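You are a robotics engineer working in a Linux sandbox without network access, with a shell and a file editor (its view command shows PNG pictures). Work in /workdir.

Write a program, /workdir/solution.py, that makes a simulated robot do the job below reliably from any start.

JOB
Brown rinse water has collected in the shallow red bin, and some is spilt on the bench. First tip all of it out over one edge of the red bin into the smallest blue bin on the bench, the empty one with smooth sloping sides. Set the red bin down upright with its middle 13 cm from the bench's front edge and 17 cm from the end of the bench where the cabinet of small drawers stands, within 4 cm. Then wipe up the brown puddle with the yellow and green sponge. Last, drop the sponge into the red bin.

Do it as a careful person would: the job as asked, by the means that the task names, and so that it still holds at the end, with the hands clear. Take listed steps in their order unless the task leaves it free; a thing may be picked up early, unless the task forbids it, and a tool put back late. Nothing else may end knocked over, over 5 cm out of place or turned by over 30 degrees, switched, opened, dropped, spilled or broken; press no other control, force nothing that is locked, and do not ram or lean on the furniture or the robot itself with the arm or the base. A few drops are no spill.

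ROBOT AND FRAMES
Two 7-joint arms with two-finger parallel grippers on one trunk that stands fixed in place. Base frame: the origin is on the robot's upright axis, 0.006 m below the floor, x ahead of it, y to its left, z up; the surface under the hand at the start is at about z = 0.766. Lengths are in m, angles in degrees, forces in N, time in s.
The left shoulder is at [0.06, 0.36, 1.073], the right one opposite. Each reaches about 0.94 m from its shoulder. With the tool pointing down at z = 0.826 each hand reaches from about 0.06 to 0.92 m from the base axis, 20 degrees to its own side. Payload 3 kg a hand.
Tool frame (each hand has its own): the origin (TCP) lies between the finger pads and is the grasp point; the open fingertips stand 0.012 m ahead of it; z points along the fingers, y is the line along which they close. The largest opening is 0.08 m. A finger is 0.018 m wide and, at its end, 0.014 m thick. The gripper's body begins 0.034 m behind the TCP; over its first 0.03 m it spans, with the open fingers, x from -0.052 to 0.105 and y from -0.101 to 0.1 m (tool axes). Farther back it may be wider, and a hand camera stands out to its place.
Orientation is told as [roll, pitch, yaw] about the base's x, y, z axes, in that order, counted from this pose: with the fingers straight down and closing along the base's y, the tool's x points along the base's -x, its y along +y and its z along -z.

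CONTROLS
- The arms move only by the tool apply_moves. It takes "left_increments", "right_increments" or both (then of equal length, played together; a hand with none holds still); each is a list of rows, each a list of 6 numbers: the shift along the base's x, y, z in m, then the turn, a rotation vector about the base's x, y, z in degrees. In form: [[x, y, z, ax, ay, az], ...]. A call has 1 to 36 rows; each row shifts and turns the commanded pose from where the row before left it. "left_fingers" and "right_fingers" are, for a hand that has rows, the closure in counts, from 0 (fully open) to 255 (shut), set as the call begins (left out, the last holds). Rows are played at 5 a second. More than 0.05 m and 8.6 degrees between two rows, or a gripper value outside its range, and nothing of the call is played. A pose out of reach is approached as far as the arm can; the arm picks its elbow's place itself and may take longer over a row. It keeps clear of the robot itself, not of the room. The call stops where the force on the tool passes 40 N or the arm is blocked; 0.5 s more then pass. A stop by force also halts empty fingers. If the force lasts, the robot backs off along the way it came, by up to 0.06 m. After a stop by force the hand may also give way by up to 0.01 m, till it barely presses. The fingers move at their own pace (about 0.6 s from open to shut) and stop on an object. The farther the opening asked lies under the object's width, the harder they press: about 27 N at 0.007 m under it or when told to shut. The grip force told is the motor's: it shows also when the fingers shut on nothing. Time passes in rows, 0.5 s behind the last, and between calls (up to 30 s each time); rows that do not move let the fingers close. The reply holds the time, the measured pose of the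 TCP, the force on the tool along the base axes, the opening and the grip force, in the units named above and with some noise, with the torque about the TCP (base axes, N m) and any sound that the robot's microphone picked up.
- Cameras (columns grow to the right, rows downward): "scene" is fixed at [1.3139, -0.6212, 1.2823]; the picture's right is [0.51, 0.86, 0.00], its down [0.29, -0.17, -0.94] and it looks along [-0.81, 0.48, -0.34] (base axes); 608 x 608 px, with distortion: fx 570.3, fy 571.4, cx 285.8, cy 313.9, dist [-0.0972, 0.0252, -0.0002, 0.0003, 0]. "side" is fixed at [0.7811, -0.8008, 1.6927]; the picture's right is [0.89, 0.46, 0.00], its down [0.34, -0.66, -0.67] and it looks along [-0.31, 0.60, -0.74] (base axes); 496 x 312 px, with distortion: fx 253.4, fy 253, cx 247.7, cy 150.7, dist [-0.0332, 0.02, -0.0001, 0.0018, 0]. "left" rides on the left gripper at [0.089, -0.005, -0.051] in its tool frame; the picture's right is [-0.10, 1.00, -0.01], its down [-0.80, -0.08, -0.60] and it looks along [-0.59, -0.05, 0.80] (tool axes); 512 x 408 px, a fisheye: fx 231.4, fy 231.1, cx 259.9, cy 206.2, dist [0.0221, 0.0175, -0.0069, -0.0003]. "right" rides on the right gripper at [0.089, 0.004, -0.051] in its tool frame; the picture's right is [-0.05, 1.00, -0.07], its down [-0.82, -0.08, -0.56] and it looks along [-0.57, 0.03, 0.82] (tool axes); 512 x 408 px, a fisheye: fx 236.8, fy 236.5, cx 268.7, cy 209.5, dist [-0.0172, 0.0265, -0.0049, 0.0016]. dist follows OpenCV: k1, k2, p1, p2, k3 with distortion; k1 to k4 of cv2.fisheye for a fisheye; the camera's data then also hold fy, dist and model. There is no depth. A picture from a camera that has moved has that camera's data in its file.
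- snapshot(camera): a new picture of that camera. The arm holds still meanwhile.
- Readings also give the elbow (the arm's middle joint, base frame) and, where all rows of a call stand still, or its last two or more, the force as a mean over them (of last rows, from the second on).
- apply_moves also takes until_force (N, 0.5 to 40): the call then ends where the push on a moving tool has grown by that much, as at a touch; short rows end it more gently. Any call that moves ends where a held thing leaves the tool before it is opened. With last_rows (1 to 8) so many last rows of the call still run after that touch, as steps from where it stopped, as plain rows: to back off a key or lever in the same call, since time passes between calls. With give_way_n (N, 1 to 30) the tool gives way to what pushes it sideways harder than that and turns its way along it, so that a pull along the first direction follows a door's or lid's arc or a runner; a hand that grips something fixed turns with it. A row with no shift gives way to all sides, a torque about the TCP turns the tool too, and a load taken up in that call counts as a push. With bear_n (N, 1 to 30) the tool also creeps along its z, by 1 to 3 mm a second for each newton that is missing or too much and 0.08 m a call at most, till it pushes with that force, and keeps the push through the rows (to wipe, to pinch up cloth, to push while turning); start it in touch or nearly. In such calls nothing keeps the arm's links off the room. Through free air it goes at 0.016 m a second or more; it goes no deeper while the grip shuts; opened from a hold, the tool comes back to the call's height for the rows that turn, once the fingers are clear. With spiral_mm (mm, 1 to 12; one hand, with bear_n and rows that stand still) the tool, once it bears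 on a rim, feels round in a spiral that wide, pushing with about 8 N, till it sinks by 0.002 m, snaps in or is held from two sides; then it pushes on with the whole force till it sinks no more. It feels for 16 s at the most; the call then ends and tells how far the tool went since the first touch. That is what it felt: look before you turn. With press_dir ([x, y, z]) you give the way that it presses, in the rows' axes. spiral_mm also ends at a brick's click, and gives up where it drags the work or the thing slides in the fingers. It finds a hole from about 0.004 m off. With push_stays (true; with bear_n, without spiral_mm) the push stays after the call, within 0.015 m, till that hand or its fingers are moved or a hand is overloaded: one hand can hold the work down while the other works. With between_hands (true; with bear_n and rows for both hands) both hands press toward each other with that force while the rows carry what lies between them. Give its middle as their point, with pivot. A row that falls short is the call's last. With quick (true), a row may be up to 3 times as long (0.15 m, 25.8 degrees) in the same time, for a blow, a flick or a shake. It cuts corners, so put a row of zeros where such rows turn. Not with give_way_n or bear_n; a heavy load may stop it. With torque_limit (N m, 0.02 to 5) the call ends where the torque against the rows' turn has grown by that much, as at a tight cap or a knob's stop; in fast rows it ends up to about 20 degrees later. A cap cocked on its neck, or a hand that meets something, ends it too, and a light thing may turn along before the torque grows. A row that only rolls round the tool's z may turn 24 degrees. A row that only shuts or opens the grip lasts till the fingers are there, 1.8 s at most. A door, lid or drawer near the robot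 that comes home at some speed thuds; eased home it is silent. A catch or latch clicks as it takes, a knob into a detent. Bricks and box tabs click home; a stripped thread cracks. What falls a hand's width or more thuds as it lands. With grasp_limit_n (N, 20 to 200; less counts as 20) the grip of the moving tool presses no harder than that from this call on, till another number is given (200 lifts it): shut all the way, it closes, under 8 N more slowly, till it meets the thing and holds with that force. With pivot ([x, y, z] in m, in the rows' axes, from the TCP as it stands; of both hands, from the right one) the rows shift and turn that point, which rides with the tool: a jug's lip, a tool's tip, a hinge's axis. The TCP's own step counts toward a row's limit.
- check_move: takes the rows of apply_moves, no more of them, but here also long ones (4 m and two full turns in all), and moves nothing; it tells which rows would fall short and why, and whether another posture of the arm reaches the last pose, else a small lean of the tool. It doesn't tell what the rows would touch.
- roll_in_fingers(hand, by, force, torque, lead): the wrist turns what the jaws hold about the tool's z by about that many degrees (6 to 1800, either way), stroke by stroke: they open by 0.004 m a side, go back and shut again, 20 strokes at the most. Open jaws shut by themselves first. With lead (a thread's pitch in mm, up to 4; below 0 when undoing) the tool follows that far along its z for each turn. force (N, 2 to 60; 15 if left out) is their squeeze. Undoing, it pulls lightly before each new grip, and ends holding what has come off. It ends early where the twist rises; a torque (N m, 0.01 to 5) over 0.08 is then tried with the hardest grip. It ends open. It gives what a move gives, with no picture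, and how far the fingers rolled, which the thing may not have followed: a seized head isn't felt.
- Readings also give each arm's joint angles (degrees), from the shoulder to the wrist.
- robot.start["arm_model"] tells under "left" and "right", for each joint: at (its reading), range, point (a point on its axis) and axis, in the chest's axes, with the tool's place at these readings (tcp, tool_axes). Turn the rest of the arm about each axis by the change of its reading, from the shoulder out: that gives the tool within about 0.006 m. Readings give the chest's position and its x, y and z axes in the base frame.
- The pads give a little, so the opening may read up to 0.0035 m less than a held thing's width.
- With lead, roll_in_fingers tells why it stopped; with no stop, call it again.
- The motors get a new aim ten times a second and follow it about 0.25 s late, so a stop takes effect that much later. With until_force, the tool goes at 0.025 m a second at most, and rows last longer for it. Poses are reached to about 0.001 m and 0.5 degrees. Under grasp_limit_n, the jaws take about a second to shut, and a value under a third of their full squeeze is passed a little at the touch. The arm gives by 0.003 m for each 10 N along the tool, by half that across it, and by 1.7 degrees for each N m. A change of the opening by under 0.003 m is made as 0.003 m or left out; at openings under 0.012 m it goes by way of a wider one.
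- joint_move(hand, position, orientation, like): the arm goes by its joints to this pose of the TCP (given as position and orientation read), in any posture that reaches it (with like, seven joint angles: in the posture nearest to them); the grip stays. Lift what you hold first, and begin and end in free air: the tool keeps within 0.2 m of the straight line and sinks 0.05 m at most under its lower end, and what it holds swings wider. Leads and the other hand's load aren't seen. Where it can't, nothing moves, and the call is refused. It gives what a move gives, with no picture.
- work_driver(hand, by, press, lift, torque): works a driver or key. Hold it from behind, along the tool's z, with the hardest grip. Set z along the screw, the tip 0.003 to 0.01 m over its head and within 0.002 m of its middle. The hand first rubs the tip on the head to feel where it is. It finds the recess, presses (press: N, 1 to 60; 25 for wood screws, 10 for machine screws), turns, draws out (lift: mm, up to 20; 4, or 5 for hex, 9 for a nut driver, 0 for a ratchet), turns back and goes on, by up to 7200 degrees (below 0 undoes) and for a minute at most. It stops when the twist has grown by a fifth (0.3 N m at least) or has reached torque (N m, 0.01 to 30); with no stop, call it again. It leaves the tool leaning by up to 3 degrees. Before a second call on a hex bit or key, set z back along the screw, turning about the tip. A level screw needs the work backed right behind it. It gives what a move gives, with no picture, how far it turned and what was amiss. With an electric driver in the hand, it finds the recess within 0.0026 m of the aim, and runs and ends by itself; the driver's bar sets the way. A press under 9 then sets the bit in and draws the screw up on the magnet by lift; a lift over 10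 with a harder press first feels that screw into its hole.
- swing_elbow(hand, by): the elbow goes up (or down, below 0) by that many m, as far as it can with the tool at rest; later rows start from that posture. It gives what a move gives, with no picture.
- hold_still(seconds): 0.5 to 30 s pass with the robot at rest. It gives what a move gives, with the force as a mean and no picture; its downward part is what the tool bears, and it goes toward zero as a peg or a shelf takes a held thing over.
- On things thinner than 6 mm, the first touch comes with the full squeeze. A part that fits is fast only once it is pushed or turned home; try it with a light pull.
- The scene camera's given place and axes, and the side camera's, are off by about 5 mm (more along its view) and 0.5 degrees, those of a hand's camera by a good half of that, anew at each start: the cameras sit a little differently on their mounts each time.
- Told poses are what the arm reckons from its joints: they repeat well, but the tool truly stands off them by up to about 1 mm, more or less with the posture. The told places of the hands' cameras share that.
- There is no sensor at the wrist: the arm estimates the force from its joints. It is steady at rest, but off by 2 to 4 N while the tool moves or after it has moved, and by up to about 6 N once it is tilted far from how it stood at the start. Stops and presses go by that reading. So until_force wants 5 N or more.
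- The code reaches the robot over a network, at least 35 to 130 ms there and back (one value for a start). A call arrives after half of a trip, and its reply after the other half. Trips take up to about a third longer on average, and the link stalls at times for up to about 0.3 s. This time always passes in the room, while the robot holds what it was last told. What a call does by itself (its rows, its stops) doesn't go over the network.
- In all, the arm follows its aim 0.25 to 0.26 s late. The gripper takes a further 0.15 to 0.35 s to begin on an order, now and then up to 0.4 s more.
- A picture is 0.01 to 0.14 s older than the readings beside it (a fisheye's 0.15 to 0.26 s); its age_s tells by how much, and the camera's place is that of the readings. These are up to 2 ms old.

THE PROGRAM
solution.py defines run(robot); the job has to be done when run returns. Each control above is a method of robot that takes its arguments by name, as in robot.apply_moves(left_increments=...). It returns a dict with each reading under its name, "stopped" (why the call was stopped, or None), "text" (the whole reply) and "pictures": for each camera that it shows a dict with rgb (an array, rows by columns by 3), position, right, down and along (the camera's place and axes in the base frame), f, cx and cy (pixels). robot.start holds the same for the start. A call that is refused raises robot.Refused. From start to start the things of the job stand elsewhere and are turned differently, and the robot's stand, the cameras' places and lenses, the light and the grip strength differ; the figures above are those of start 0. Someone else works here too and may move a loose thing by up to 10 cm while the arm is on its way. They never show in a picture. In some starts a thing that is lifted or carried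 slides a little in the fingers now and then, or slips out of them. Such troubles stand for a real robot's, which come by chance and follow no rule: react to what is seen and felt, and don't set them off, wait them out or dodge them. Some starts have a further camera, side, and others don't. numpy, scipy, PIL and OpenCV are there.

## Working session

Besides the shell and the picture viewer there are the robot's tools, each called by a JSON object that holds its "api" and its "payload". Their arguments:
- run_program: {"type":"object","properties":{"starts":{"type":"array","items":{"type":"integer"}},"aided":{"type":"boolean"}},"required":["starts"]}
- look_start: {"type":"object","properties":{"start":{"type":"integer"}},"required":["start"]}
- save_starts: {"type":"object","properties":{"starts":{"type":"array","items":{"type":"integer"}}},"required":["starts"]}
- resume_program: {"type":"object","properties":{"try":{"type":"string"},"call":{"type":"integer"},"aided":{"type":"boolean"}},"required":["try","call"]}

Start 0 reads:
time_s: 0.0
left_position: [0.4795, 0.2215, 1.2693]
left_orientation: [0.1, 0.0, 0.0]
left_wrist_force: [0.0, 0.0, 0.0]
left_ft_torque: [0.0, 0.0, 0.0]
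left_width: 0.08
left_finger_force: 0.1
left_joint angles: [8.0, -20.4, 8.2, 110.7, 2.8, 89.4, 15.6]
left_elbow: [0.0251, 0.3531, 1.3979]
right_position: [0.4694, -0.2692, 1.2229]
right_orientation: [0.0, 0.0, -0.1]
right_wrist_force: [0.0, 0.0, 0.0]
right_ft_torque: [0.0, 0.0, 0.0]
right_width: 0.08
right_finger_force: 0.2
right_joint angles: [6.0, -25.2, 5.2, 122.0, 2.2, 83.2, 10.6]
right_elbow: [-0.0009, -0.3589, 1.3939]
chest position: [0.0001, 0.0001, 1.0731]
chest axes: [[1.0, -0.0001, 0.0], [0.0001, 1.0, 0.0], [0.0, 0.0, 1.0]]
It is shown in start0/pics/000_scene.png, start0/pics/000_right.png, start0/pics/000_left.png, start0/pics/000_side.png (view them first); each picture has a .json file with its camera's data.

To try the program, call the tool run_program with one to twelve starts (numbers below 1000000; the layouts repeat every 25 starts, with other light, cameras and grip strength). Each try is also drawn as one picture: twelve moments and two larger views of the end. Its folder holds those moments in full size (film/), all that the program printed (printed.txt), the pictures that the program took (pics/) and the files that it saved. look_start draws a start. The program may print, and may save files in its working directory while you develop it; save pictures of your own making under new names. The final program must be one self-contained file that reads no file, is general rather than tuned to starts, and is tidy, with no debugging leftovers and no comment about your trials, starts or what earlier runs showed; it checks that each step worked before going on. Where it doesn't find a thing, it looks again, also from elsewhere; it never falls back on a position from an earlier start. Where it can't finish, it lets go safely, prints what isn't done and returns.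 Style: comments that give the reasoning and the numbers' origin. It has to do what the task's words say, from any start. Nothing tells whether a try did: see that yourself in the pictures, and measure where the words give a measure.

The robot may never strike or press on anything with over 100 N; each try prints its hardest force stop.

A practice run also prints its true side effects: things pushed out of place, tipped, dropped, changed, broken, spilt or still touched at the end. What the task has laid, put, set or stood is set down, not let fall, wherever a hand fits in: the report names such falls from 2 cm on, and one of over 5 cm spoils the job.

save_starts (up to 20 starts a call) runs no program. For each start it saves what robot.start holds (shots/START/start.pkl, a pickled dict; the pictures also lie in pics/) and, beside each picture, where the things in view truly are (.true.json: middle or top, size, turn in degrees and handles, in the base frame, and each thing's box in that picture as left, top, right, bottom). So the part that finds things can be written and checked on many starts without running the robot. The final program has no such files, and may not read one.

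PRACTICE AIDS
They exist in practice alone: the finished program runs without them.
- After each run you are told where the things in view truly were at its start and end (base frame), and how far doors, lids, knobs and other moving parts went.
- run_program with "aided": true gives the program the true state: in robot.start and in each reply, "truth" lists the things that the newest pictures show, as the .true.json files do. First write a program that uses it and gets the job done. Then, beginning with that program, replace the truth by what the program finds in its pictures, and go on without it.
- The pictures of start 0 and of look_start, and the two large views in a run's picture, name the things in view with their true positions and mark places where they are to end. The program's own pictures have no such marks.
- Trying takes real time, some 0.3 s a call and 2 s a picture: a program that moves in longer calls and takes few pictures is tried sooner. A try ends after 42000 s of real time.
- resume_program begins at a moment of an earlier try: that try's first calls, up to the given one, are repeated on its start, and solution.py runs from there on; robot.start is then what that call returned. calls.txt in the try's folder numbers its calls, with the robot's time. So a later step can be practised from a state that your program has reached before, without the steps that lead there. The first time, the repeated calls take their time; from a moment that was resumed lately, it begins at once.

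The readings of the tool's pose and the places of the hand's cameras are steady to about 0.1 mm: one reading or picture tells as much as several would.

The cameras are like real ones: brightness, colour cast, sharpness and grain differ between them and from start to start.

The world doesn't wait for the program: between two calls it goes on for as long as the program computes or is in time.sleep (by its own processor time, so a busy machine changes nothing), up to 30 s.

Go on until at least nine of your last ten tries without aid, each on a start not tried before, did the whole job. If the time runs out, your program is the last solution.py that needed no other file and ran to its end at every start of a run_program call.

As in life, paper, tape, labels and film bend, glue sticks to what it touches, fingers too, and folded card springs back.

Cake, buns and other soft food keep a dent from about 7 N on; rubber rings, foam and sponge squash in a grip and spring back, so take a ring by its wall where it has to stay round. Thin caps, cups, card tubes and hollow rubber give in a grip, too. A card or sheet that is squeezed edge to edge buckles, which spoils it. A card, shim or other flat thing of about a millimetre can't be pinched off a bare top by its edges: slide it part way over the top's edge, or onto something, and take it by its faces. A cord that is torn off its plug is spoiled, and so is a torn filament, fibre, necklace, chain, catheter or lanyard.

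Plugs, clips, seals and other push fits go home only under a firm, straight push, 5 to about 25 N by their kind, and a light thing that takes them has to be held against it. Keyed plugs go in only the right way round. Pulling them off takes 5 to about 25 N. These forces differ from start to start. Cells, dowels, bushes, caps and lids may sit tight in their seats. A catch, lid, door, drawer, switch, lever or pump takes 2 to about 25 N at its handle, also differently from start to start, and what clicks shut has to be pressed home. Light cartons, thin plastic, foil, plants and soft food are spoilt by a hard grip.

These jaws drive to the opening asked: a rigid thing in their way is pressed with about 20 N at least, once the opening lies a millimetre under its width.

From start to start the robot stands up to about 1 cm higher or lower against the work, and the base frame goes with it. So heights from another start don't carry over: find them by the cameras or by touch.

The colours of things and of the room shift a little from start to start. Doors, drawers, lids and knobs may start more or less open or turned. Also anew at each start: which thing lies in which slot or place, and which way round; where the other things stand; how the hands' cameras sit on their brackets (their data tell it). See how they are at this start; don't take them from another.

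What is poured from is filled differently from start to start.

```bash
cd /workdir; ls -laR . | head -50; cat start0/pics/*.json; nproc; free -g; python3 -c "import cv2, scipy, numpy; print(cv2.__version__, scipy.__version__, numpy.__version__)"; python3 --version
```

```text
.:
total 16
drwxr-xr-x  4 agent agent 4096 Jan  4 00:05 .
drwxr-xr-x 22 root  root  4096 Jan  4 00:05 ..
drwxr-xr-x  2 agent agent 4096 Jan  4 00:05 pics
drwxr-xr-x  3 agent agent 4096 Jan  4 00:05 start0

./pics:
total 8
drwxr-xr-x 2 agent agent 4096 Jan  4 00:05 .
drwxr-xr-x 4 agent agent 4096 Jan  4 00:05 ..

./start0:
total 12
drwxr-xr-x 3 agent agent 4096 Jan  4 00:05 .
drwxr-xr-x 4 agent agent 4096 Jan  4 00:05 ..
drwxr-xr-x 2 agent agent 4096 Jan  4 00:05 pics

./start0/pics:
total 1360
drwxr-xr-x 2 agent agent   4096 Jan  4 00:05 .
drwxr-xr-x 3 agent agent   4096 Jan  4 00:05 ..
-rw-r--r-- 1 agent agent    271 Jan  1  1970 000_left.json
-rw-r--r-- 1 agent agent 311983 Jan  1  1970 000_left.png
-rw-r--r-- 1 agent agent    276 Jan  1  1970 000_right.json
-rw-r--r-- 1 agent agent 321124 Jan  1  1970 000_right.png
-rw-r--r-- 1 agent agent    276 Jan  1  1970 000_scene.json
-rw-r--r-- 1 agent agent 492862 Jan  1  1970 000_scene.png
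-rw-r--r-- 1 agent agent    273 Jan  1  1970 000_side.json
-rw-r--r-- 1 agent agent 231406 Jan  1  1970 000_side.png
{"position": [0.392, 0.2162, 1.32], "right": [0.0995, 0.995, 0.0086], "down": [0.7987, -0.085, 0.5956], "along": [0.5934, -0.0524, -0.8032], "f": 231.4, "cx": 259.9, "cy": 206.2, "fy": 231.1, "dist": [0.0221, 0.0175, -0.0069, -0.0003], "model": "fisheye", "age_s": 0.188}{"position": [0.3796, -0.2657, 1.2745], "right": [0.0522, 0.9961, 0.0709], "down": [0.8217, -0.0832, 0.5638], "along": [0.5675, 0.0288, -0.8229], "f": 236.8, "cx": 268.7, "cy": 209.5, "fy": 236.5, "dist": [-0.0172, 0.0265, -0.0049, 0.0016], "model": "fisheye", "age_s": 0.183}{"position": [1.3139, -0.6212, 1.2823], "right": [0.5089, 0.8608, 0.0], "down": [0.2885, -0.1706, -0.9422], "along": [-0.811, 0.4795, -0.3352], "f": 570.3, "cx": 285.8, "cy": 313.9, "fy": 571.4, "dist": [-0.0972, 0.0252, -0.0002, 0.0003, 0], "model": "radial", "age_s": 0.033}{"position": [0.7811, -0.8008, 1.6927], "right": [0.8891, 0.4578, 0.0], "down": [0.34, -0.6604, -0.6695], "along": [-0.3065, 0.5952, -0.7428], "f": 253.4, "cx": 247.7, "cy": 150.7, "fy": 253.0, "dist": [-0.0332, 0.02, -0.0001, 0.0018, 0], "model": "radial", "age_s": 0.041}2
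               total        used        free      shared  buff/cache   available
Mem:               3           0           3           0           0           3
Swap:              0           0           0
4.12.0 1.16.1 2.3.5
Python 3.13.15
```

View /workdir/start0/pics/000_scene.png

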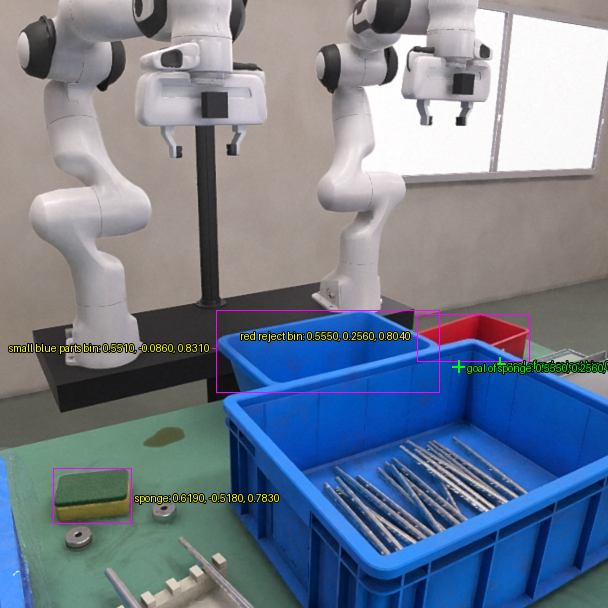

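View /workdir/start0/pics/000_side.png

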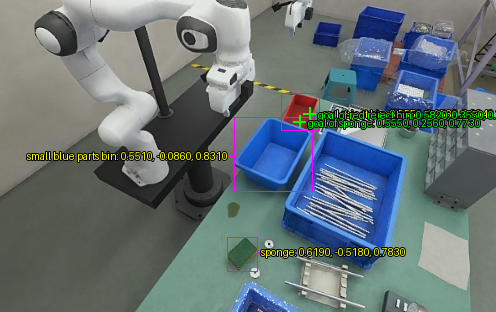

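View /workdir/start0/pics/000_left.png

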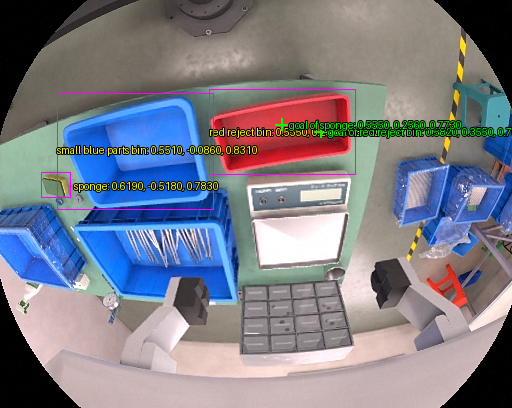

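View /workdir/start0/pics/000_right.png

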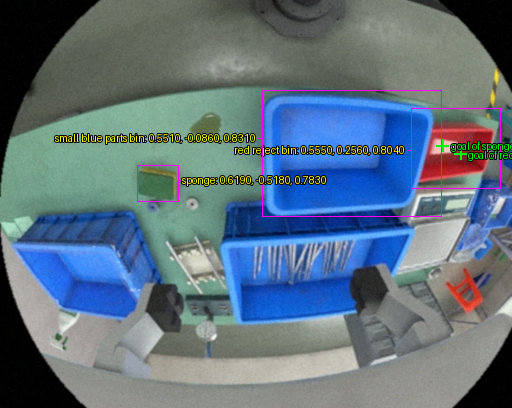

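{"api": "save_starts", "payload": {"starts": [0,1,2,3,4,5,6,7,8,9,10,11,12]}}

```text
shots/0: start.pkl, pics/000_scene.true.json, pics/000_right.true.json, pics/000_left.true.json, pics/000_side.true.json
shots/1: start.pkl, pics/000_scene.true.json, pics/000_right.true.json, pics/000_left.true.json, pics/000_side.true.json
shots/2: start.pkl, pics/000_scene.true.json, pics/000_right.true.json, pics/000_left.true.json, pics/000_side.true.json
shots/3: start.pkl, pics/000_scene.true.json, pics/000_right.true.json, pics/000_left.true.json, pics/000_side.true.json
shots/4: start.pkl, pics/000_scene.true.json, pics/000_right.true.json, pics/000_left.true.json, pics/000_side.true.json
shots/5: start.pkl, pics/000_scene.true.json, pics/000_right.true.json, pics/000_left.true.json, pics/000_side.true.json
shots/6: start.pkl, pics/000_scene.true.json, pics/000_right.true.json, pics/000_left.true.json, pics/000_side.true.json
shots/7: start.pkl, pics/000_scene.true.json, pics/000_right.true.json, pics/000_left.true.json, pics/000_side.true.json
shots/8: start.pkl, pics/000_scene.true.json, pics/000_right.true.json, pics/000_left.true.json, pics/000_side.true.json
shots/9: start.pkl, pics/000_scene.true.json, pics/000_right.true.json, pics/000_left.true.json, pics/000_side.true.json
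shots/10: start.pkl, pics/000_scene.true.json, pics/000_right.true.json, pics/000_left.true.json, pics/000_side.true.json
shots/11: start.pkl, pics/000_scene.true.json, pics/000_right.true.json, pics/000_left.true.json, pics/000_side.true.json
shots/12: start.pkl, pics/000_scene.true.json, pics/000_right.true.json, pics/000_left.true.json, pics/000_side.true.json
```

```bash
cd /workdir; cat shots/0/pics/000_left.true.json; echo; python3 -c "
import pickle
s=pickle.load(open('shots/0/start.pkl','rb'))
for k,v in s.items():
    if k!='pictures': print(k, v)
for k,v in s['pictures'].items():
    print(k, {a:(b if a!='rgb' else b.shape) for a,b in v.items()})
"
```

```text
{"time_s": 0.0, "things": [{"name": "red reject bin", "centre": [0.555, 0.256, 0.804], "size": [0.29, 0.13, 0.075], "yaw": 95.0, "tilt": 0, "foot_top_z": [0.766, 0.841], "box": [209, 89, 355, 174]}, {"name": "small blue parts bin", "centre": [0.551, -0.086, 0.831], "size": [0.34, 0.235, 0.13], "yaw": -92.0, "tilt": 0, "foot_top_z": [0.766, 0.896], "box": [57, 93, 213, 209]}, {"name": "packing bench front", "top": [0.542, -0.449, 0.766], "size": [1.86, 0.22], "yaw": -93.0}, {"name": "sponge", "centre": [0.619, -0.518, 0.783], "corners": [[0.661, -0.485, 0.795], [0.604, -0.466, 0.77], [0.576, -0.551, 0.77], [0.633, -0.57, 0.784]], "top_z": 0.798, "box": [41, 172, 70, 197]}]}
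stopped None
text time_s: 0.0
left_position: [0.4795, 0.2215, 1.2693]
left_orientation: [0.1, 0.0, 0.0]
left_wrist_force: [0.0, 0.0, 0.0]
left_ft_torque: [0.0, 0.0, 0.0]
left_width: 0.08
left_finger_force: 0.1
left_joint angles: [8.0, -20.4, 8.2, 110.7, 2.8, 89.4, 15.6]
left_elbow: [0.0251, 0.3531, 1.3979]
right_position: [0.4694, -0.2692, 1.2229]
right_orientation: [0.0, 0.0, -0.1]
right_wrist_force: [0.0, 0.0, 0.0]
right_ft_torque: [0.0, 0.0, 0.0]
right_width: 0.08
right_finger_force: 0.2
right_joint angles: [6.0, -25.2, 5.2, 122.0, 2.2, 83.2, 10.6]
right_elbow: [-0.0009, -0.3589, 1.3939]
chest position: [0.0001, 0.0001, 1.0731]
chest axes: [[1.0, -0.0001, 0.0], [0.0001, 1.0, 0.0], [0.0, 0.0, 1.0]]
time_s 0.0
left_position [0.4795, 0.2215, 1.2693]
left_orientation [0.1, 0.0, 0.0]
left_wrist_force [0.0, 0.0, 0.0]
left_ft_torque [0.0, 0.0, 0.0]
left_width 0.08
left_finger_force 0.1
left_joint angles [8.0, -20.4, 8.2, 110.7, 2.8, 89.4, 15.6]
left_elbow [0.0251, 0.3531, 1.3979]
right_position [0.4694, -0.2692, 1.2229]
right_orientation [0.0, 0.0, -0.1]
right_wrist_force [0.0, 0.0, 0.0]
right_ft_torque [0.0, 0.0, 0.0]
right_width 0.08
right_finger_force 0.2
right_joint angles [6.0, -25.2, 5.2, 122.0, 2.2, 83.2, 10.6]
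right_elbow [-0.0009, -0.3589, 1.3939]
chest position [0.0001, 0.0001, 1.0731]
chest axes [[1.0, -0.0001, 0.0], [0.0001, 1.0, 0.0], [0.0, 0.0, 1.0]]
arm_model {'left': {'at': [7.97, -20.36, 8.22, 110.73, 2.79, 89.43, 15.63], 'range': [[-164.0, 164.0], [-99.0, 99.0], [-164.0, 164.0], [6.0, 174.0], [-164.0, 164.0], [-33.0, 179.0], [-209.0, 119.0]], 'point': [[0.06, 0.36, 0.0], [0.06, 0.36, 0.0], [-0.0489, 0.3752, 0.2963], [0.0253, 0.3529, 0.3247], [0.3947, 0.2451, 0.4033], [0.3947, 0.2451, 0.4033], [0.4795, 0.2215, 0.2963]], 'axis': [[0.0, 0.0, -1.0], [0.1387, 0.9903, 0.0], [0.3445, -0.0482, -0.9375], [0.2701, 0.9616, 0.0498], [-0.9628, 0.2699, 0.0098], [0.2699, 0.9629, 0.0012], [-0.0005, -0.0011, 1.0]], 'slides': [False, False, False, False, False, False, False], 'tcp': [0.4795, 0.2216, 0.1963], 'tool_axes': [[-1.0, 0.0006, -0.0005], [0.0006, 1.0, 0.0011], [0.0005, 0.0011, -1.0]]}, 'right': {'at': [5.99, -25.24, 5.2, 121.96, 2.19, 83.24, 10.56], 'range': [[-164.0, 164.0], [-99.0, 99.0], [-164.0, 164.0], [6.0, 174.0], [-164.0, 164.0], [-33.0, 179.0], [-209.0, 119.0]], 'point': [[0.06, -0.36, 0.0], [0.06, -0.36, 0.0], [-0.074, -0.3741, 0.2858], [-0.0009, -0.3589, 0.3209], [0.3831, -0.2849, 0.3572], [0.3831, -0.2849, 0.3572], [0.4696, -0.2691, 0.2501]], 'axis': [[0.0, 0.0, 1.0], [-0.1044, 0.9945, 0.0], [-0.4241, -0.0445, 0.9045], [-0.1854, 0.9819, -0.0386], [0.9765, 0.1797, -0.1185], [-0.1811, 0.9835, -0.0006], [-0.0006, -0.0007, -1.0]], 'slides': [False, False, False, False, False, False, False], 'tcp': [0.4695, -0.2691, 0.1501], 'tool_axes': [[-1.0, 0.0021, 0.0006], [0.0021, 1.0, -0.0007], [-0.0006, -0.0007, -1.0]]}}
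scene {'position': array([ 1.3139, -0.6212,  1.2823]), 'right': array([0.5089, 0.8608, 0.    ]), 'down': array([ 0.2885, -0.1706, -0.9422]), 'along': array([-0.811 ,  0.4795, -0.3352]), 'f': 570.3, 'cx': 285.8, 'cy': 313.9, 'fy': 571.4, 'dist': array([-0.0972,  0.0252, -0.0002,  0.0003,  0.    ]), 'model': 'radial', 'age_s': 0.033, 'rgb': (608, 608, 3)}
right {'position': array([ 0.3796, -0.2657,  1.2745]), 'right': array([0.0522, 0.9961, 0.0709]), 'down': array([ 0.8217, -0.0832,  0.5638]), 'along': array([ 0.5675,  0.0288, -0.8229]), 'f': 236.8, 'cx': 268.7, 'cy': 209.5, 'fy': 236.5, 'dist': array([-0.0172,  0.0265, -0.0049,  0.0016]), 'model': 'fisheye', 'age_s': 0.183, 'rgb': (408, 512, 3)}
left {'position': array([0.392 , 0.2162, 1.32  ]), 'right': array([0.0995, 0.995 , 0.0086]), 'down': array([ 0.7987, -0.085 ,  0.5956]), 'along': array([ 0.5934, -0.0524, -0.8032]), 'f': 231.4, 'cx': 259.9, 'cy': 206.2, 'fy': 231.1, 'dist': array([ 0.0221,  0.0175, -0.0069, -0.0003]), 'model': 'fisheye', 'age_s': 0.188, 'rgb': (408, 512, 3)}
side {'position': array([ 0.7811, -0.8008,  1.6927]), 'right': array([0.8891, 0.4578, 0.    ]), 'down': array([ 0.34  , -0.6604, -0.6695]), 'along': array([-0.3065,  0.5952, -0.7428]), 'f': 253.4, 'cx': 247.7, 'cy': 150.7, 'fy': 253.0, 'dist': array([-0.0332,  0.02  , -0.0001,  0.0018,  0.    ]), 'model': 'radial', 'age_s': 0.041, 'rgb': (312, 496, 3)}
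```

```bash
cd /workdir; python3 -c "
import pickle, json, glob
for i in range(13):
    s=pickle.load(open(f'shots/{i}/start.pkl','rb'))
    print(i, s['left_position'], s['left_orientation'], s['right_position'], s['right_orientation'], list(s['pictures']), s['pictures']['scene']['position'])
    seen={}
    for f in glob.glob(f'shots/{i}/pics/*.true.json'):
        d=json.load(open(f))
        for t in (d if isinstance(d,list) else d.get('things', d)):
            t=dict(t); t.pop('box',None)
            seen[t['name']]=t
    for t in seen.values(): print('   ',t)
"
```

```text
0 [0.4795, 0.2215, 1.2693] [0.1, 0.0, 0.0] [0.4694, -0.2692, 1.2229] [0.0, 0.0, -0.1] ['scene', 'right', 'left', 'side'] [ 1.3139 -0.6212  1.2823]
    {'name': 'red reject bin', 'centre': [0.555, 0.256, 0.804], 'size': [0.29, 0.13, 0.075], 'yaw': 95.0, 'tilt': 0, 'foot_top_z': [0.766, 0.841]}
    {'name': 'small blue parts bin', 'centre': [0.551, -0.086, 0.831], 'size': [0.34, 0.235, 0.13], 'yaw': -92.0, 'tilt': 0, 'foot_top_z': [0.766, 0.896]}
    {'name': 'packing bench front', 'top': [0.542, -0.449, 0.766], 'size': [1.86, 0.22], 'yaw': -93.0}
    {'name': 'sponge', 'centre': [0.619, -0.518, 0.783], 'corners': [[0.661, -0.485, 0.795], [0.604, -0.466, 0.77], [0.576, -0.551, 0.77], [0.633, -0.57, 0.784]], 'top_z': 0.798}
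1 [0.6083, 0.2501, 1.1834] [0.0, 0.0, 0.1] [0.6146, -0.1717, 1.2338] [0.0, -0.1, 0.2] ['scene', 'right', 'left', 'side'] [ 0.3347 -1.0029  1.2847]
    {'name': 'red reject bin', 'centre': [0.546, 0.387, 0.792], 'size': [0.29, 0.13, 0.075], 'yaw': -94.0, 'tilt': 0, 'foot_top_z': [0.754, 0.829]}
    {'name': 'small blue parts bin', 'centre': [0.543, -0.07, 0.819], 'size': [0.34, 0.235, 0.13], 'yaw': -93.0, 'tilt': 0, 'foot_top_z': [0.754, 0.884]}
    {'name': 'packing bench front', 'top': [0.515, -0.412, 0.755], 'size': [1.86, 0.22], 'yaw': -95.0}
    {'name': 'sponge', 'centre': [0.455, -0.496, 0.771], 'corners': [[0.484, -0.54, 0.758], [0.485, -0.451, 0.758], [0.425, -0.451, 0.758], [0.424, -0.54, 0.771]], 'top_z': 0.786}
    {'name': 'scale power key', 'centre': [0.722, 0.225, 0.819], 'handles': [[0.722, 0.225, 0.82]], 'moves': 'slides', 'axis': [0.0, 0.0, -1.0], 'now': -0.0, 'shut_open': [0.0, 0.002]}
    {'name': 'tare key', 'centre': [0.725, 0.271, 0.819], 'handles': [[0.725, 0.271, 0.82]], 'moves': 'slides', 'axis': [0.0, 0.0, -1.0], 'now': -0.0, 'shut_open': [0.0, 0.002]}
2 [0.6076, 0.3204, 1.1939] [0.0, -0.1, 0.0] [0.4913, -0.1729, 1.1815] [0.0, 0.0, 0.0] ['scene', 'right', 'left', 'side'] [ 1.0065 -0.9153  1.4621]
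    {'name': 'red reject bin', 'centre': [0.621, 0.373, 0.801], 'size': [0.29, 0.13, 0.075], 'yaw': 113.0, 'tilt': 0, 'foot_top_z': [0.763, 0.838]}
    {'name': 'small blue parts bin', 'centre': [0.616, -0.058, 0.828], 'size': [0.34, 0.235, 0.13], 'yaw': -95.0, 'tilt': 0, 'foot_top_z': [0.763, 0.893]}
    {'name': 'packing bench front', 'top': [0.608, -0.42, 0.763], 'size': [1.86, 0.22], 'yaw': -92.0}
    {'name': 'sponge', 'centre': [0.603, -0.562, 0.779], 'corners': [[0.656, -0.566, 0.766], [0.586, -0.51, 0.766], [0.549, -0.558, 0.766], [0.62, -0.613, 0.792]], 'top_z': 0.795}
    {'name': 'tare key', 'centre': [0.824, 0.267, 0.827], 'handles': [[0.824, 0.267, 0.829]], 'moves': 'slides', 'axis': [0.0, 0.0, -1.0], 'now': -0.0, 'shut_open': [0.0, 0.002]}
    {'name': 'scale power key', 'centre': [0.834, 0.223, 0.827], 'handles': [[0.834, 0.223, 0.829]], 'moves': 'slides', 'axis': [0.0, 0.0, -1.0], 'now': -0.0, 'shut_open': [0.0, 0.002]}
3 [0.514, 0.2983, 1.2634] [0.0, 0.0, -0.1] [0.4568, -0.1642, 1.2497] [0.0, 0.0, -0.1] ['scene', 'right', 'left', 'side'] [-0.0325 -0.9174  1.3478]
    {'name': 'red reject bin', 'centre': [0.528, 0.437, 0.796], 'size': [0.29, 0.13, 0.075], 'yaw': -75.0, 'tilt': 0, 'foot_top_z': [0.758, 0.833]}
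    {'name': 'small blue parts bin', 'centre': [0.524, 0.026, 0.823], 'size': [0.34, 0.235, 0.13], 'yaw': -79.0, 'tilt': 0, 'foot_top_z': [0.758, 0.888]}
    {'name': 'packing bench front', 'top': [0.574, -0.374, 0.759], 'size': [1.86, 0.22], 'yaw': -85.0}
    {'name': 'sponge', 'centre': [0.558, -0.536, 0.775], 'corners': [[0.594, -0.576, 0.762], [0.581, -0.487, 0.762], [0.522, -0.496, 0.762], [0.535, -0.585, 0.788]], 'top_z': 0.79}
4 [0.5788, 0.2349, 1.2116] [-0.1, 0.0, 0.0] [0.5997, -0.2838, 1.23] [0.0, 0.0, 0.1] ['scene', 'right', 'left', 'side'] [ 0.1097 -0.8721  1.3429]
    {'name': 'red reject bin', 'centre': [0.562, 0.344, 0.799], 'size': [0.29, 0.13, 0.075], 'yaw': -60.0, 'tilt': 0, 'foot_top_z': [0.762, 0.837]}
    {'name': 'small blue parts bin', 'centre': [0.542, -0.114, 0.827], 'size': [0.34, 0.235, 0.13], 'yaw': -98.0, 'tilt': 0, 'foot_top_z': [0.762, 0.892]}
    {'name': 'packing bench front', 'top': [0.514, -0.468, 0.762], 'size': [1.86, 0.22], 'yaw': -95.0}
    {'name': 'sponge', 'centre': [0.607, -0.419, 0.778], 'corners': [[0.65, -0.387, 0.778], [0.593, -0.367, 0.765], [0.564, -0.452, 0.765], [0.62, -0.472, 0.765]], 'top_z': 0.793}
    {'name': 'tare key', 'centre': [0.776, 0.225, 0.826], 'handles': [[0.776, 0.225, 0.827]], 'moves': 'slides', 'axis': [0.0, 0.0, -1.0], 'now': -0.0, 'shut_open': [0.0, 0.002]}
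    {'name': 'scale power key', 'centre': [0.774, 0.179, 0.826], 'handles': [[0.774, 0.179, 0.827]], 'moves': 'slides', 'axis': [0.0, 0.0, -1.0], 'now': -0.0, 'shut_open': [0.0, 0.002]}
5 [0.5937, 0.2654, 1.2277] [0.0, 0.0, 0.0] [0.5422, -0.218, 1.1872] [-0.1, -0.1, 0.0] ['scene', 'right', 'left', 'side'] [1.5315 0.0341 1.3517]
    {'name': 'red reject bin', 'centre': [0.554, 0.392, 0.794], 'size': [0.29, 0.13, 0.075], 'yaw': 118.0, 'tilt': 0, 'foot_top_z': [0.756, 0.831]}
    {'name': 'small blue parts bin', 'centre': [0.561, -0.04, 0.821], 'size': [0.34, 0.235, 0.13], 'yaw': -91.0, 'tilt': 0, 'foot_top_z': [0.756, 0.886]}
    {'name': 'packing bench front', 'top': [0.546, -0.404, 0.756], 'size': [1.86, 0.22], 'yaw': -92.0}
    {'name': 'sponge', 'centre': [0.557, -0.58, 0.772], 'corners': [[0.607, -0.561, 0.773], [0.558, -0.526, 0.759], [0.507, -0.599, 0.759], [0.556, -0.634, 0.759]], 'top_z': 0.788}
    {'name': 'tare key', 'centre': [0.782, 0.294, 0.82], 'handles': [[0.782, 0.294, 0.822]], 'moves': 'slides', 'axis': [0.0, 0.0, -1.0], 'now': -0.0, 'shut_open': [0.0, 0.002]}
6 [0.4836, 0.2124, 1.2492] [0.0, 0.0, 0.1] [0.5295, -0.1797, 1.2276] [-0.1, 0.1, 0.0] ['scene', 'right', 'left', 'side'] [-0.0523  0.7593  1.4513]
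    {'name': 'red reject bin', 'centre': [0.6, 0.359, 0.802], 'size': [0.29, 0.13, 0.075], 'yaw': -89.0, 'tilt': 0, 'foot_top_z': [0.765, 0.84]}
    {'name': 'small blue parts bin', 'centre': [0.587, -0.107, 0.83], 'size': [0.34, 0.235, 0.13], 'yaw': -101.0, 'tilt': 0, 'foot_top_z': [0.765, 0.895]}
    {'name': 'packing bench front', 'top': [0.55, -0.464, 0.765], 'size': [1.86, 0.22], 'yaw': -97.0}
    {'name': 'sponge', 'centre': [0.48, -0.585, 0.781], 'corners': [[0.526, -0.614, 0.794], [0.524, -0.554, 0.768], [0.435, -0.556, 0.768], [0.436, -0.616, 0.782]], 'top_z': 0.797}
7 [0.5963, 0.28, 1.2441] [0.0, 0.0, 0.0] [0.5732, -0.1967, 1.2441] [0.0, 0.0, 0.0] ['scene', 'right', 'left', 'side'] [ 0.497  -0.9479  1.3763]
    {'name': 'red reject bin', 'centre': [0.493, 0.32, 0.794], 'size': [0.29, 0.13, 0.075], 'yaw': -110.0, 'tilt': 0, 'foot_top_z': [0.756, 0.831]}
    {'name': 'small blue parts bin', 'centre': [0.542, -0.029, 0.821], 'size': [0.34, 0.235, 0.13], 'yaw': -91.0, 'tilt': 0, 'foot_top_z': [0.756, 0.886]}
    {'name': 'packing bench front', 'top': [0.558, -0.379, 0.757], 'size': [1.86, 0.22], 'yaw': -87.0}
    {'name': 'sponge', 'centre': [0.493, -0.455, 0.773], 'corners': [[0.535, -0.489, 0.774], [0.509, -0.404, 0.786], [0.452, -0.421, 0.774], [0.477, -0.507, 0.76]], 'top_z': 0.788}
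    {'name': 'scale power key', 'centre': [0.719, 0.288, 0.821], 'handles': [[0.719, 0.288, 0.822]], 'moves': 'slides', 'axis': [0.0, 0.0, -1.0], 'now': -0.0, 'shut_open': [0.0, 0.002]}
    {'name': 'tare key', 'centre': [0.721, 0.334, 0.821], 'handles': [[0.721, 0.334, 0.822]], 'moves': 'slides', 'axis': [0.0, 0.0, -1.0], 'now': -0.0, 'shut_open': [0.0, 0.002]}
8 [0.5501, 0.3366, 1.2151] [0.0, 0.0, 0.0] [0.5213, -0.2132, 1.226] [0.0, 0.0, -0.1] ['scene', 'right', 'left', 'side'] [ 0.2404 -0.9911  1.2976]
    {'name': 'red reject bin', 'centre': [0.574, 0.369, 0.791], 'size': [0.29, 0.13, 0.075], 'yaw': -81.0, 'tilt': 0, 'foot_top_z': [0.753, 0.828]}
    {'name': 'small blue parts bin', 'centre': [0.528, -0.074, 0.818], 'size': [0.34, 0.235, 0.13], 'yaw': -88.0, 'tilt': 0, 'foot_top_z': [0.753, 0.883]}
    {'name': 'packing bench front', 'top': [0.51, -0.423, 0.754], 'size': [1.86, 0.22], 'yaw': -93.0}
    {'name': 'sponge', 'centre': [0.456, -0.494, 0.77], 'corners': [[0.505, -0.473, 0.757], [0.454, -0.44, 0.757], [0.406, -0.516, 0.783], [0.457, -0.548, 0.757]], 'top_z': 0.785}
9 [0.5752, 0.2526, 1.2163] [0.0, 0.0, 0.0] [0.5418, -0.2752, 1.1866] [0.0, 0.0, 0.0] ['scene', 'right', 'left', 'side'] [1.4579 0.1297 1.4556]
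    {'name': 'red reject bin', 'centre': [0.563, 0.344, 0.801], 'size': [0.29, 0.13, 0.075], 'yaw': 110.0, 'tilt': 0, 'foot_top_z': [0.763, 0.838]}
    {'name': 'small blue parts bin', 'centre': [0.581, -0.071, 0.828], 'size': [0.34, 0.235, 0.13], 'yaw': -90.0, 'tilt': 0, 'foot_top_z': [0.763, 0.893]}
    {'name': 'packing bench front', 'top': [0.563, -0.428, 0.763], 'size': [1.86, 0.22], 'yaw': -93.0}
    {'name': 'sponge', 'centre': [0.594, -0.538, 0.78], 'corners': [[0.645, -0.521, 0.766], [0.558, -0.497, 0.766], [0.543, -0.555, 0.766], [0.629, -0.579, 0.792]], 'top_z': 0.795}
    {'name': 'tare key', 'centre': [0.77, 0.264, 0.827], 'handles': [[0.77, 0.264, 0.829]], 'moves': 'slides', 'axis': [0.0, 0.0, -1.0], 'now': -0.0, 'shut_open': [0.0, 0.002]}
    {'name': 'scale power key', 'centre': [0.78, 0.219, 0.827], 'handles': [[0.78, 0.219, 0.829]], 'moves': 'slides', 'axis': [0.0, 0.0, -1.0], 'now': -0.0, 'shut_open': [0.0, 0.002]}
10 [0.5526, 0.2887, 1.2698] [0.0, 0.0, 0.0] [0.497, -0.1469, 1.1721] [-0.1, 0.0, 0.2] ['scene', 'right', 'left', 'side'] [ 0.0754 -1.2294  1.3392]
    {'name': 'red reject bin', 'centre': [0.593, 0.371, 0.805], 'size': [0.29, 0.13, 0.075], 'yaw': 96.0, 'tilt': 0, 'foot_top_z': [0.768, 0.843]}
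    {'name': 'small blue parts bin', 'centre': [0.601, 0.008, 0.833], 'size': [0.34, 0.235, 0.13], 'yaw': -79.0, 'tilt': 0, 'foot_top_z': [0.768, 0.898]}
    {'name': 'packing bench front', 'top': [0.638, -0.346, 0.768], 'size': [1.86, 0.22], 'yaw': -85.0}
    {'name': 'sponge', 'centre': [0.713, -0.406, 0.784], 'corners': [[0.766, -0.411, 0.771], [0.738, -0.358, 0.785], [0.659, -0.401, 0.797], [0.688, -0.454, 0.771]], 'top_z': 0.8}
11 [0.6214, 0.3173, 1.1958] [0.0, 0.0, 0.0] [0.5964, -0.1147, 1.1632] [0.0, 0.0, 0.0] ['scene', 'right', 'left', 'side'] [0.1047 0.8938 1.4401]
    {'name': 'red reject bin', 'centre': [0.607, 0.42, 0.788], 'size': [0.29, 0.13, 0.075], 'yaw': -91.0, 'tilt': 0, 'foot_top_z': [0.75, 0.825]}
    {'name': 'small blue parts bin', 'centre': [0.614, 0.006, 0.815], 'size': [0.34, 0.235, 0.13], 'yaw': 95.0, 'tilt': 0, 'foot_top_z': [0.75, 0.88]}
    {'name': 'packing bench front', 'top': [0.633, -0.399, 0.75], 'size': [1.86, 0.22], 'yaw': -89.0}
    {'name': 'sponge', 'centre': [0.708, -0.51, 0.767], 'corners': [[0.741, -0.467, 0.754], [0.681, -0.464, 0.754], [0.676, -0.553, 0.767], [0.735, -0.556, 0.754]], 'top_z': 0.782}
    {'name': 'tare key', 'centre': [0.777, 0.305, 0.815], 'handles': [[0.777, 0.305, 0.816]], 'moves': 'slides', 'axis': [0.0, 0.0, -1.0], 'now': -0.0, 'shut_open': [0.0, 0.002]}
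    {'name': 'scale power key', 'centre': [0.78, 0.26, 0.815], 'handles': [[0.78, 0.26, 0.816]], 'moves': 'slides', 'axis': [0.0, 0.0, -1.0], 'now': -0.0, 'shut_open': [0.0, 0.002]}
12 [0.5721, 0.3597, 1.1788] [0.0, 0.0, 0.0] [0.5124, -0.1242, 1.218] [0.0, 0.0, 0.0] ['scene', 'right', 'left', 'side'] [ 0.0932 -0.9405  1.2259]
    {'name': 'red reject bin', 'centre': [0.576, 0.392, 0.792], 'size': [0.29, 0.13, 0.075], 'yaw': 83.0, 'tilt': 0, 'foot_top_z': [0.754, 0.829]}
    {'name': 'small blue parts bin', 'centre': [0.534, -0.039, 0.819], 'size': [0.34, 0.235, 0.13], 'yaw': -90.0, 'tilt': 0, 'foot_top_z': [0.754, 0.884]}
    {'name': 'packing bench front', 'top': [0.522, -0.39, 0.755], 'size': [1.86, 0.22], 'yaw': -92.0}
    {'name': 'sponge', 'centre': [0.56, -0.467, 0.771], 'corners': [[0.613, -0.467, 0.771], [0.58, -0.417, 0.758], [0.506, -0.468, 0.758], [0.54, -0.518, 0.758]], 'top_z': 0.786}
    {'name': 'scale power key', 'centre': [0.742, 0.309, 0.819], 'handles': [[0.742, 0.309, 0.82]], 'moves': 'slides', 'axis': [0.0, 0.0, -1.0], 'now': -0.0, 'shut_open': [0.0, 0.002]}
    {'name': 'tare key', 'centre': [0.75, 0.354, 0.819], 'handles': [[0.75, 0.354, 0.82]], 'moves': 'slides', 'axis': [0.0, 0.0, -1.0], 'now': -0.0, 'shut_open': [0.0, 0.002]}
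```

```bash
cd /workdir; mkdir -p dev; cat > dev/mont.py <<'E'
import sys, cv2, numpy as np
def mont(ims, cols, scale=1.0):
    h=max(i.shape[0] for i in ims); w=max(i.shape[1] for i in ims)
    rows=(len(ims)+cols-1)//cols
    M=np.zeros((rows*h,cols*w,3),np.uint8)
    for k,i in enumerate(ims):
        if i.ndim==2: i=cv2.cvtColor(i,cv2.COLOR_GRAY2BGR)
        M[k//cols*h:k//cols*h+i.shape[0],k%cols*w:k%cols*w+i.shape[1]]=i
    return cv2.resize(M,None,fx=scale,fy=scale,interpolation=cv2.INTER_AREA if scale<1 else cv2.INTER_CUBIC)
if __name__=='__main__':
    out=sys.argv[1]; cols=int(sys.argv[2]); sc=float(sys.argv[3])
    cv2.imwrite(out,mont([cv2.imread(f) for f in sys.argv[4:]],cols,sc))
E
python3 dev/mont.py /tmp/a.png 3 1 shots/{1,2,3,4,5,6}/pics/000_left.png; python3 dev/mont.py /tmp/b.png 3 1 shots/{1,2,3,4,5,6}/pics/000_right.png; ls shots/1/pics
```

```text
000_left.json
000_left.png
000_left.true.json
000_right.json
000_right.png
000_right.true.json
000_scene.json
000_scene.png
000_scene.true.json
000_side.json
000_side.png
000_side.true.json
```

View /tmp/a.png

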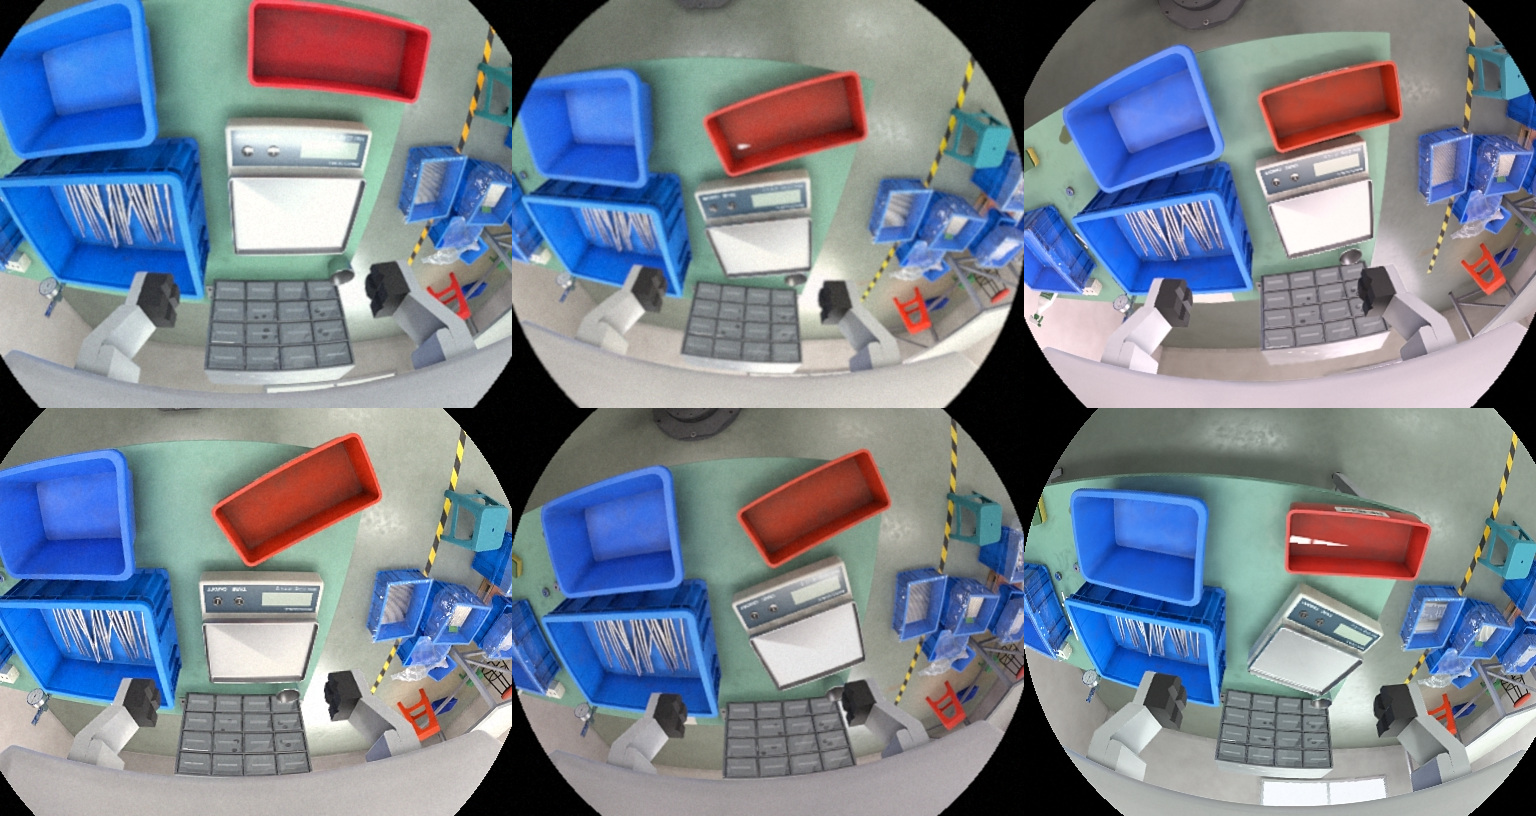

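View /tmp/b.png

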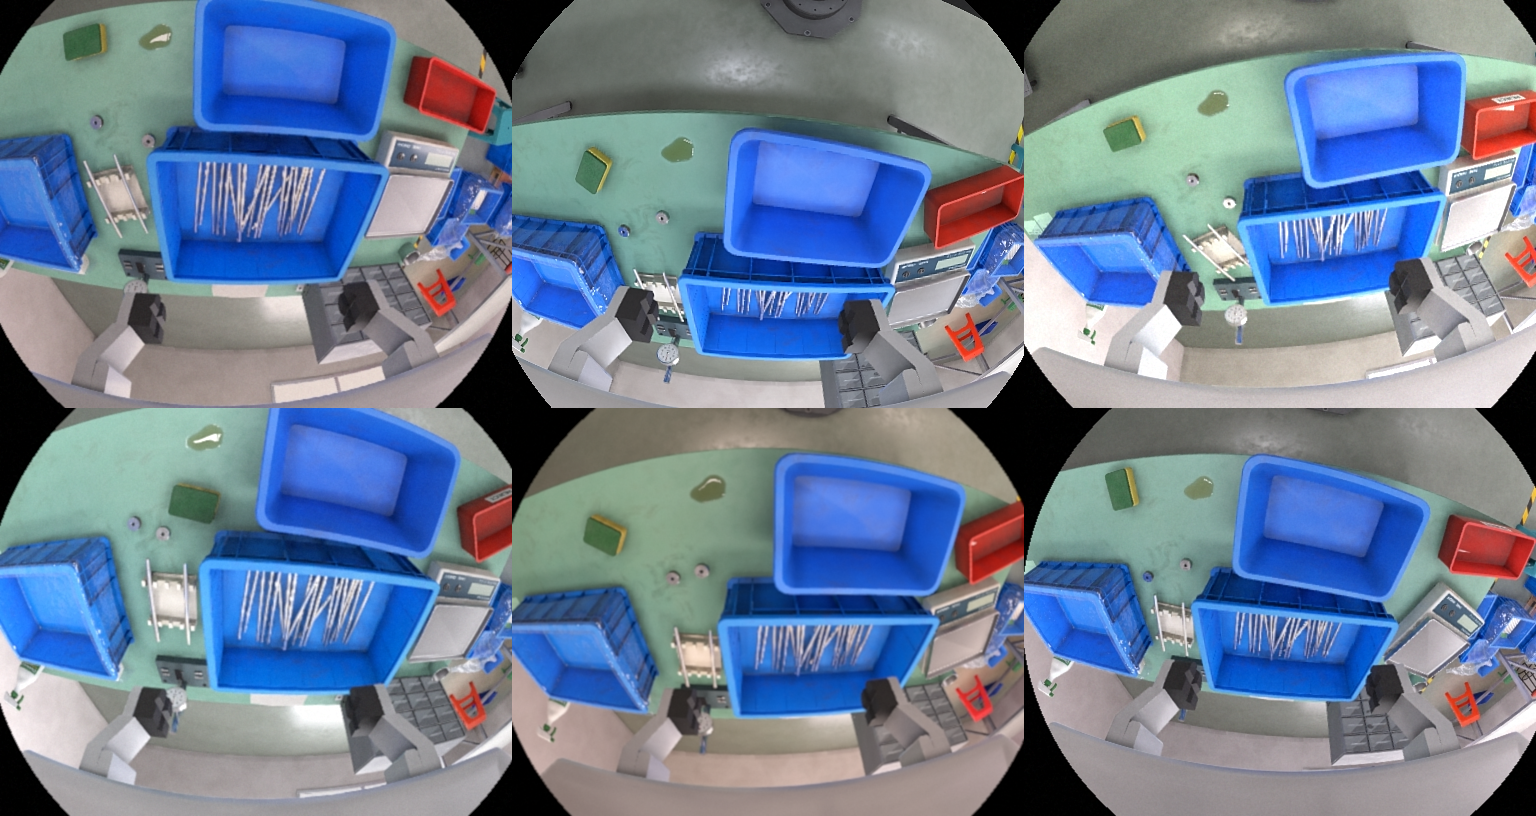

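```bash
cd /workdir; cat > dev/lib0.py <<'E'
import numpy as np, cv2, pickle
from scipy.spatial.transform import Rotation as Rot
DOWN = np.diag([-1.0, 1.0, -1.0])
def rot(axis, deg):
    a=np.asarray(axis,float); return Rot.from_rotvec(a/np.linalg.norm(a)*np.radians(deg)).as_matrix()
X,Y,Z=np.eye(3)
def down(yaw): return rot(Z,yaw)@DOWN
class Rig:
    def __init__(s, robot):
        s.r=robot; s.last=robot.start; s.n=0; s.truth={}
        s.upd(robot.start)
    def upd(s, rep):
        s.last={**s.last, **rep}
        t=rep.get('truth')
        if t:
            if isinstance(t,dict): t=t.get('things',[])
            for k in t: s.truth[k['name']]=k
        return rep
    def pose(s,h):
        return np.array(s.last[h+'_position'],float), Rot.from_euler('xyz',s.last[h+'_orientation'],degrees=True).as_matrix()@DOWN
    def rows(s,h,way,step=0.04,turn=7.0):
        p,R=s.pose(h); out=[]
        for q,S in way:
            q=np.asarray(q,float)
            d=q-p; w=Rot.from_matrix(S@R.T).as_rotvec(degrees=True)
            n=int(max(1,np.ceil(np.linalg.norm(d)/step),np.ceil(np.linalg.norm(w)/turn)))
            out+=[list(map(float,np.r_[d,w]/n))]*n
            p,R=q,S
        return out
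    def move(s,h,way,step=0.04,turn=7.0,fingers=None,**kw):
        rows=s.rows(h,way,step,turn)
        for i in range(0,len(rows),36):
            a={h+'_increments':rows[i:i+36]}
            if fingers is not None: a[h+'_fingers']=fingers
            rep=s.upd(s.r.apply_moves(**a,**kw))
            s.say(h,rep)
            if rep['stopped']: break
        return rep
    def say(s,h,rep):
        print(f"t={rep['time_s']} {h} p={rep[h+'_position']} o={rep[h+'_orientation']} F={rep[h+'_wrist_force']} T={rep[h+'_ft_torque']} w={rep[h+'_width']} g={rep[h+'_finger_force']} q={rep[h+'_joint angles']} stop={rep['stopped']} pics={list(rep.get('pictures',{}))}", {k:v for k,v in rep.items() if k not in s.r.start})
    def grip(s,h,c,n=1,**kw):
        rep=s.upd(s.r.apply_moves(**{h+'_increments':[[0.0]*6]*n,h+'_fingers':c},**kw)); s.say(h,rep); return rep
    def snap(s,cam):
        rep=s.upd(s.r.snapshot(camera=cam)); return rep['pictures'][cam]
E
cat > dev/e1.py <<'E'
def run(robot):
    g=Rig(robot)
    print(robot.start['truth'])
    b=g.truth['red reject bin']; c=np.array(b['centre']); z0,z1=b['foot_top_z']
    yaw=(b['yaw'])%180-90   # turn of the short axis from +x
    n=rot(Z,yaw)@X
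    sp=np.array(g.truth['sponge']['centre'])
    g.move('right',[(sp+[0,0.05,0.15],down(0))]); g.snap('right')
    near=c-n*0.058; near[2]=z1
    R=down(yaw-90)
    g.move('left',[(near+[0,0,0.10],R)]); g.snap('left')
    g.move('left',[(near+[0,0,0.025],R)],fingers=128); g.snap('left')
    rep=g.move('left',[(near+[0,0,-0.022],R)],until_force=8); g.snap('left')
    print(rep['text'])
    rep=g.grip('left',255); g.snap('left'); print(g.truth['red reject bin'])
    print(rep['text'])
    rep=g.upd(robot.hold_still(seconds=1)); g.say('left',rep)
    g.move('left',[(near+[0,0,0.02],R)],step=0.005); g.snap('left'); print(g.truth['red reject bin'])
    rep=g.upd(robot.hold_still(seconds=1)); g.say('left',rep); print(rep['text'])
    g.move('left',[(near+[0,0,0.2],R)],step=0.015); g.snap('left'); print(g.truth['red reject bin'])
    rep=g.upd(robot.hold_still(seconds=1)); g.say('left',rep)
    g.snap('scene'); g.snap('side')
    g.move('left',[(near+[0,0,0.0],R)],step=0.015)
    g.move('left',[(near+[0,0,-0.022],R)],step=0.004)
    g.grip('left',128)
    g.move('left',[(near+[0,0,0.1],R)])
E
cat dev/lib0.py dev/e1.py > solution.py
```

```text
(no output)
```

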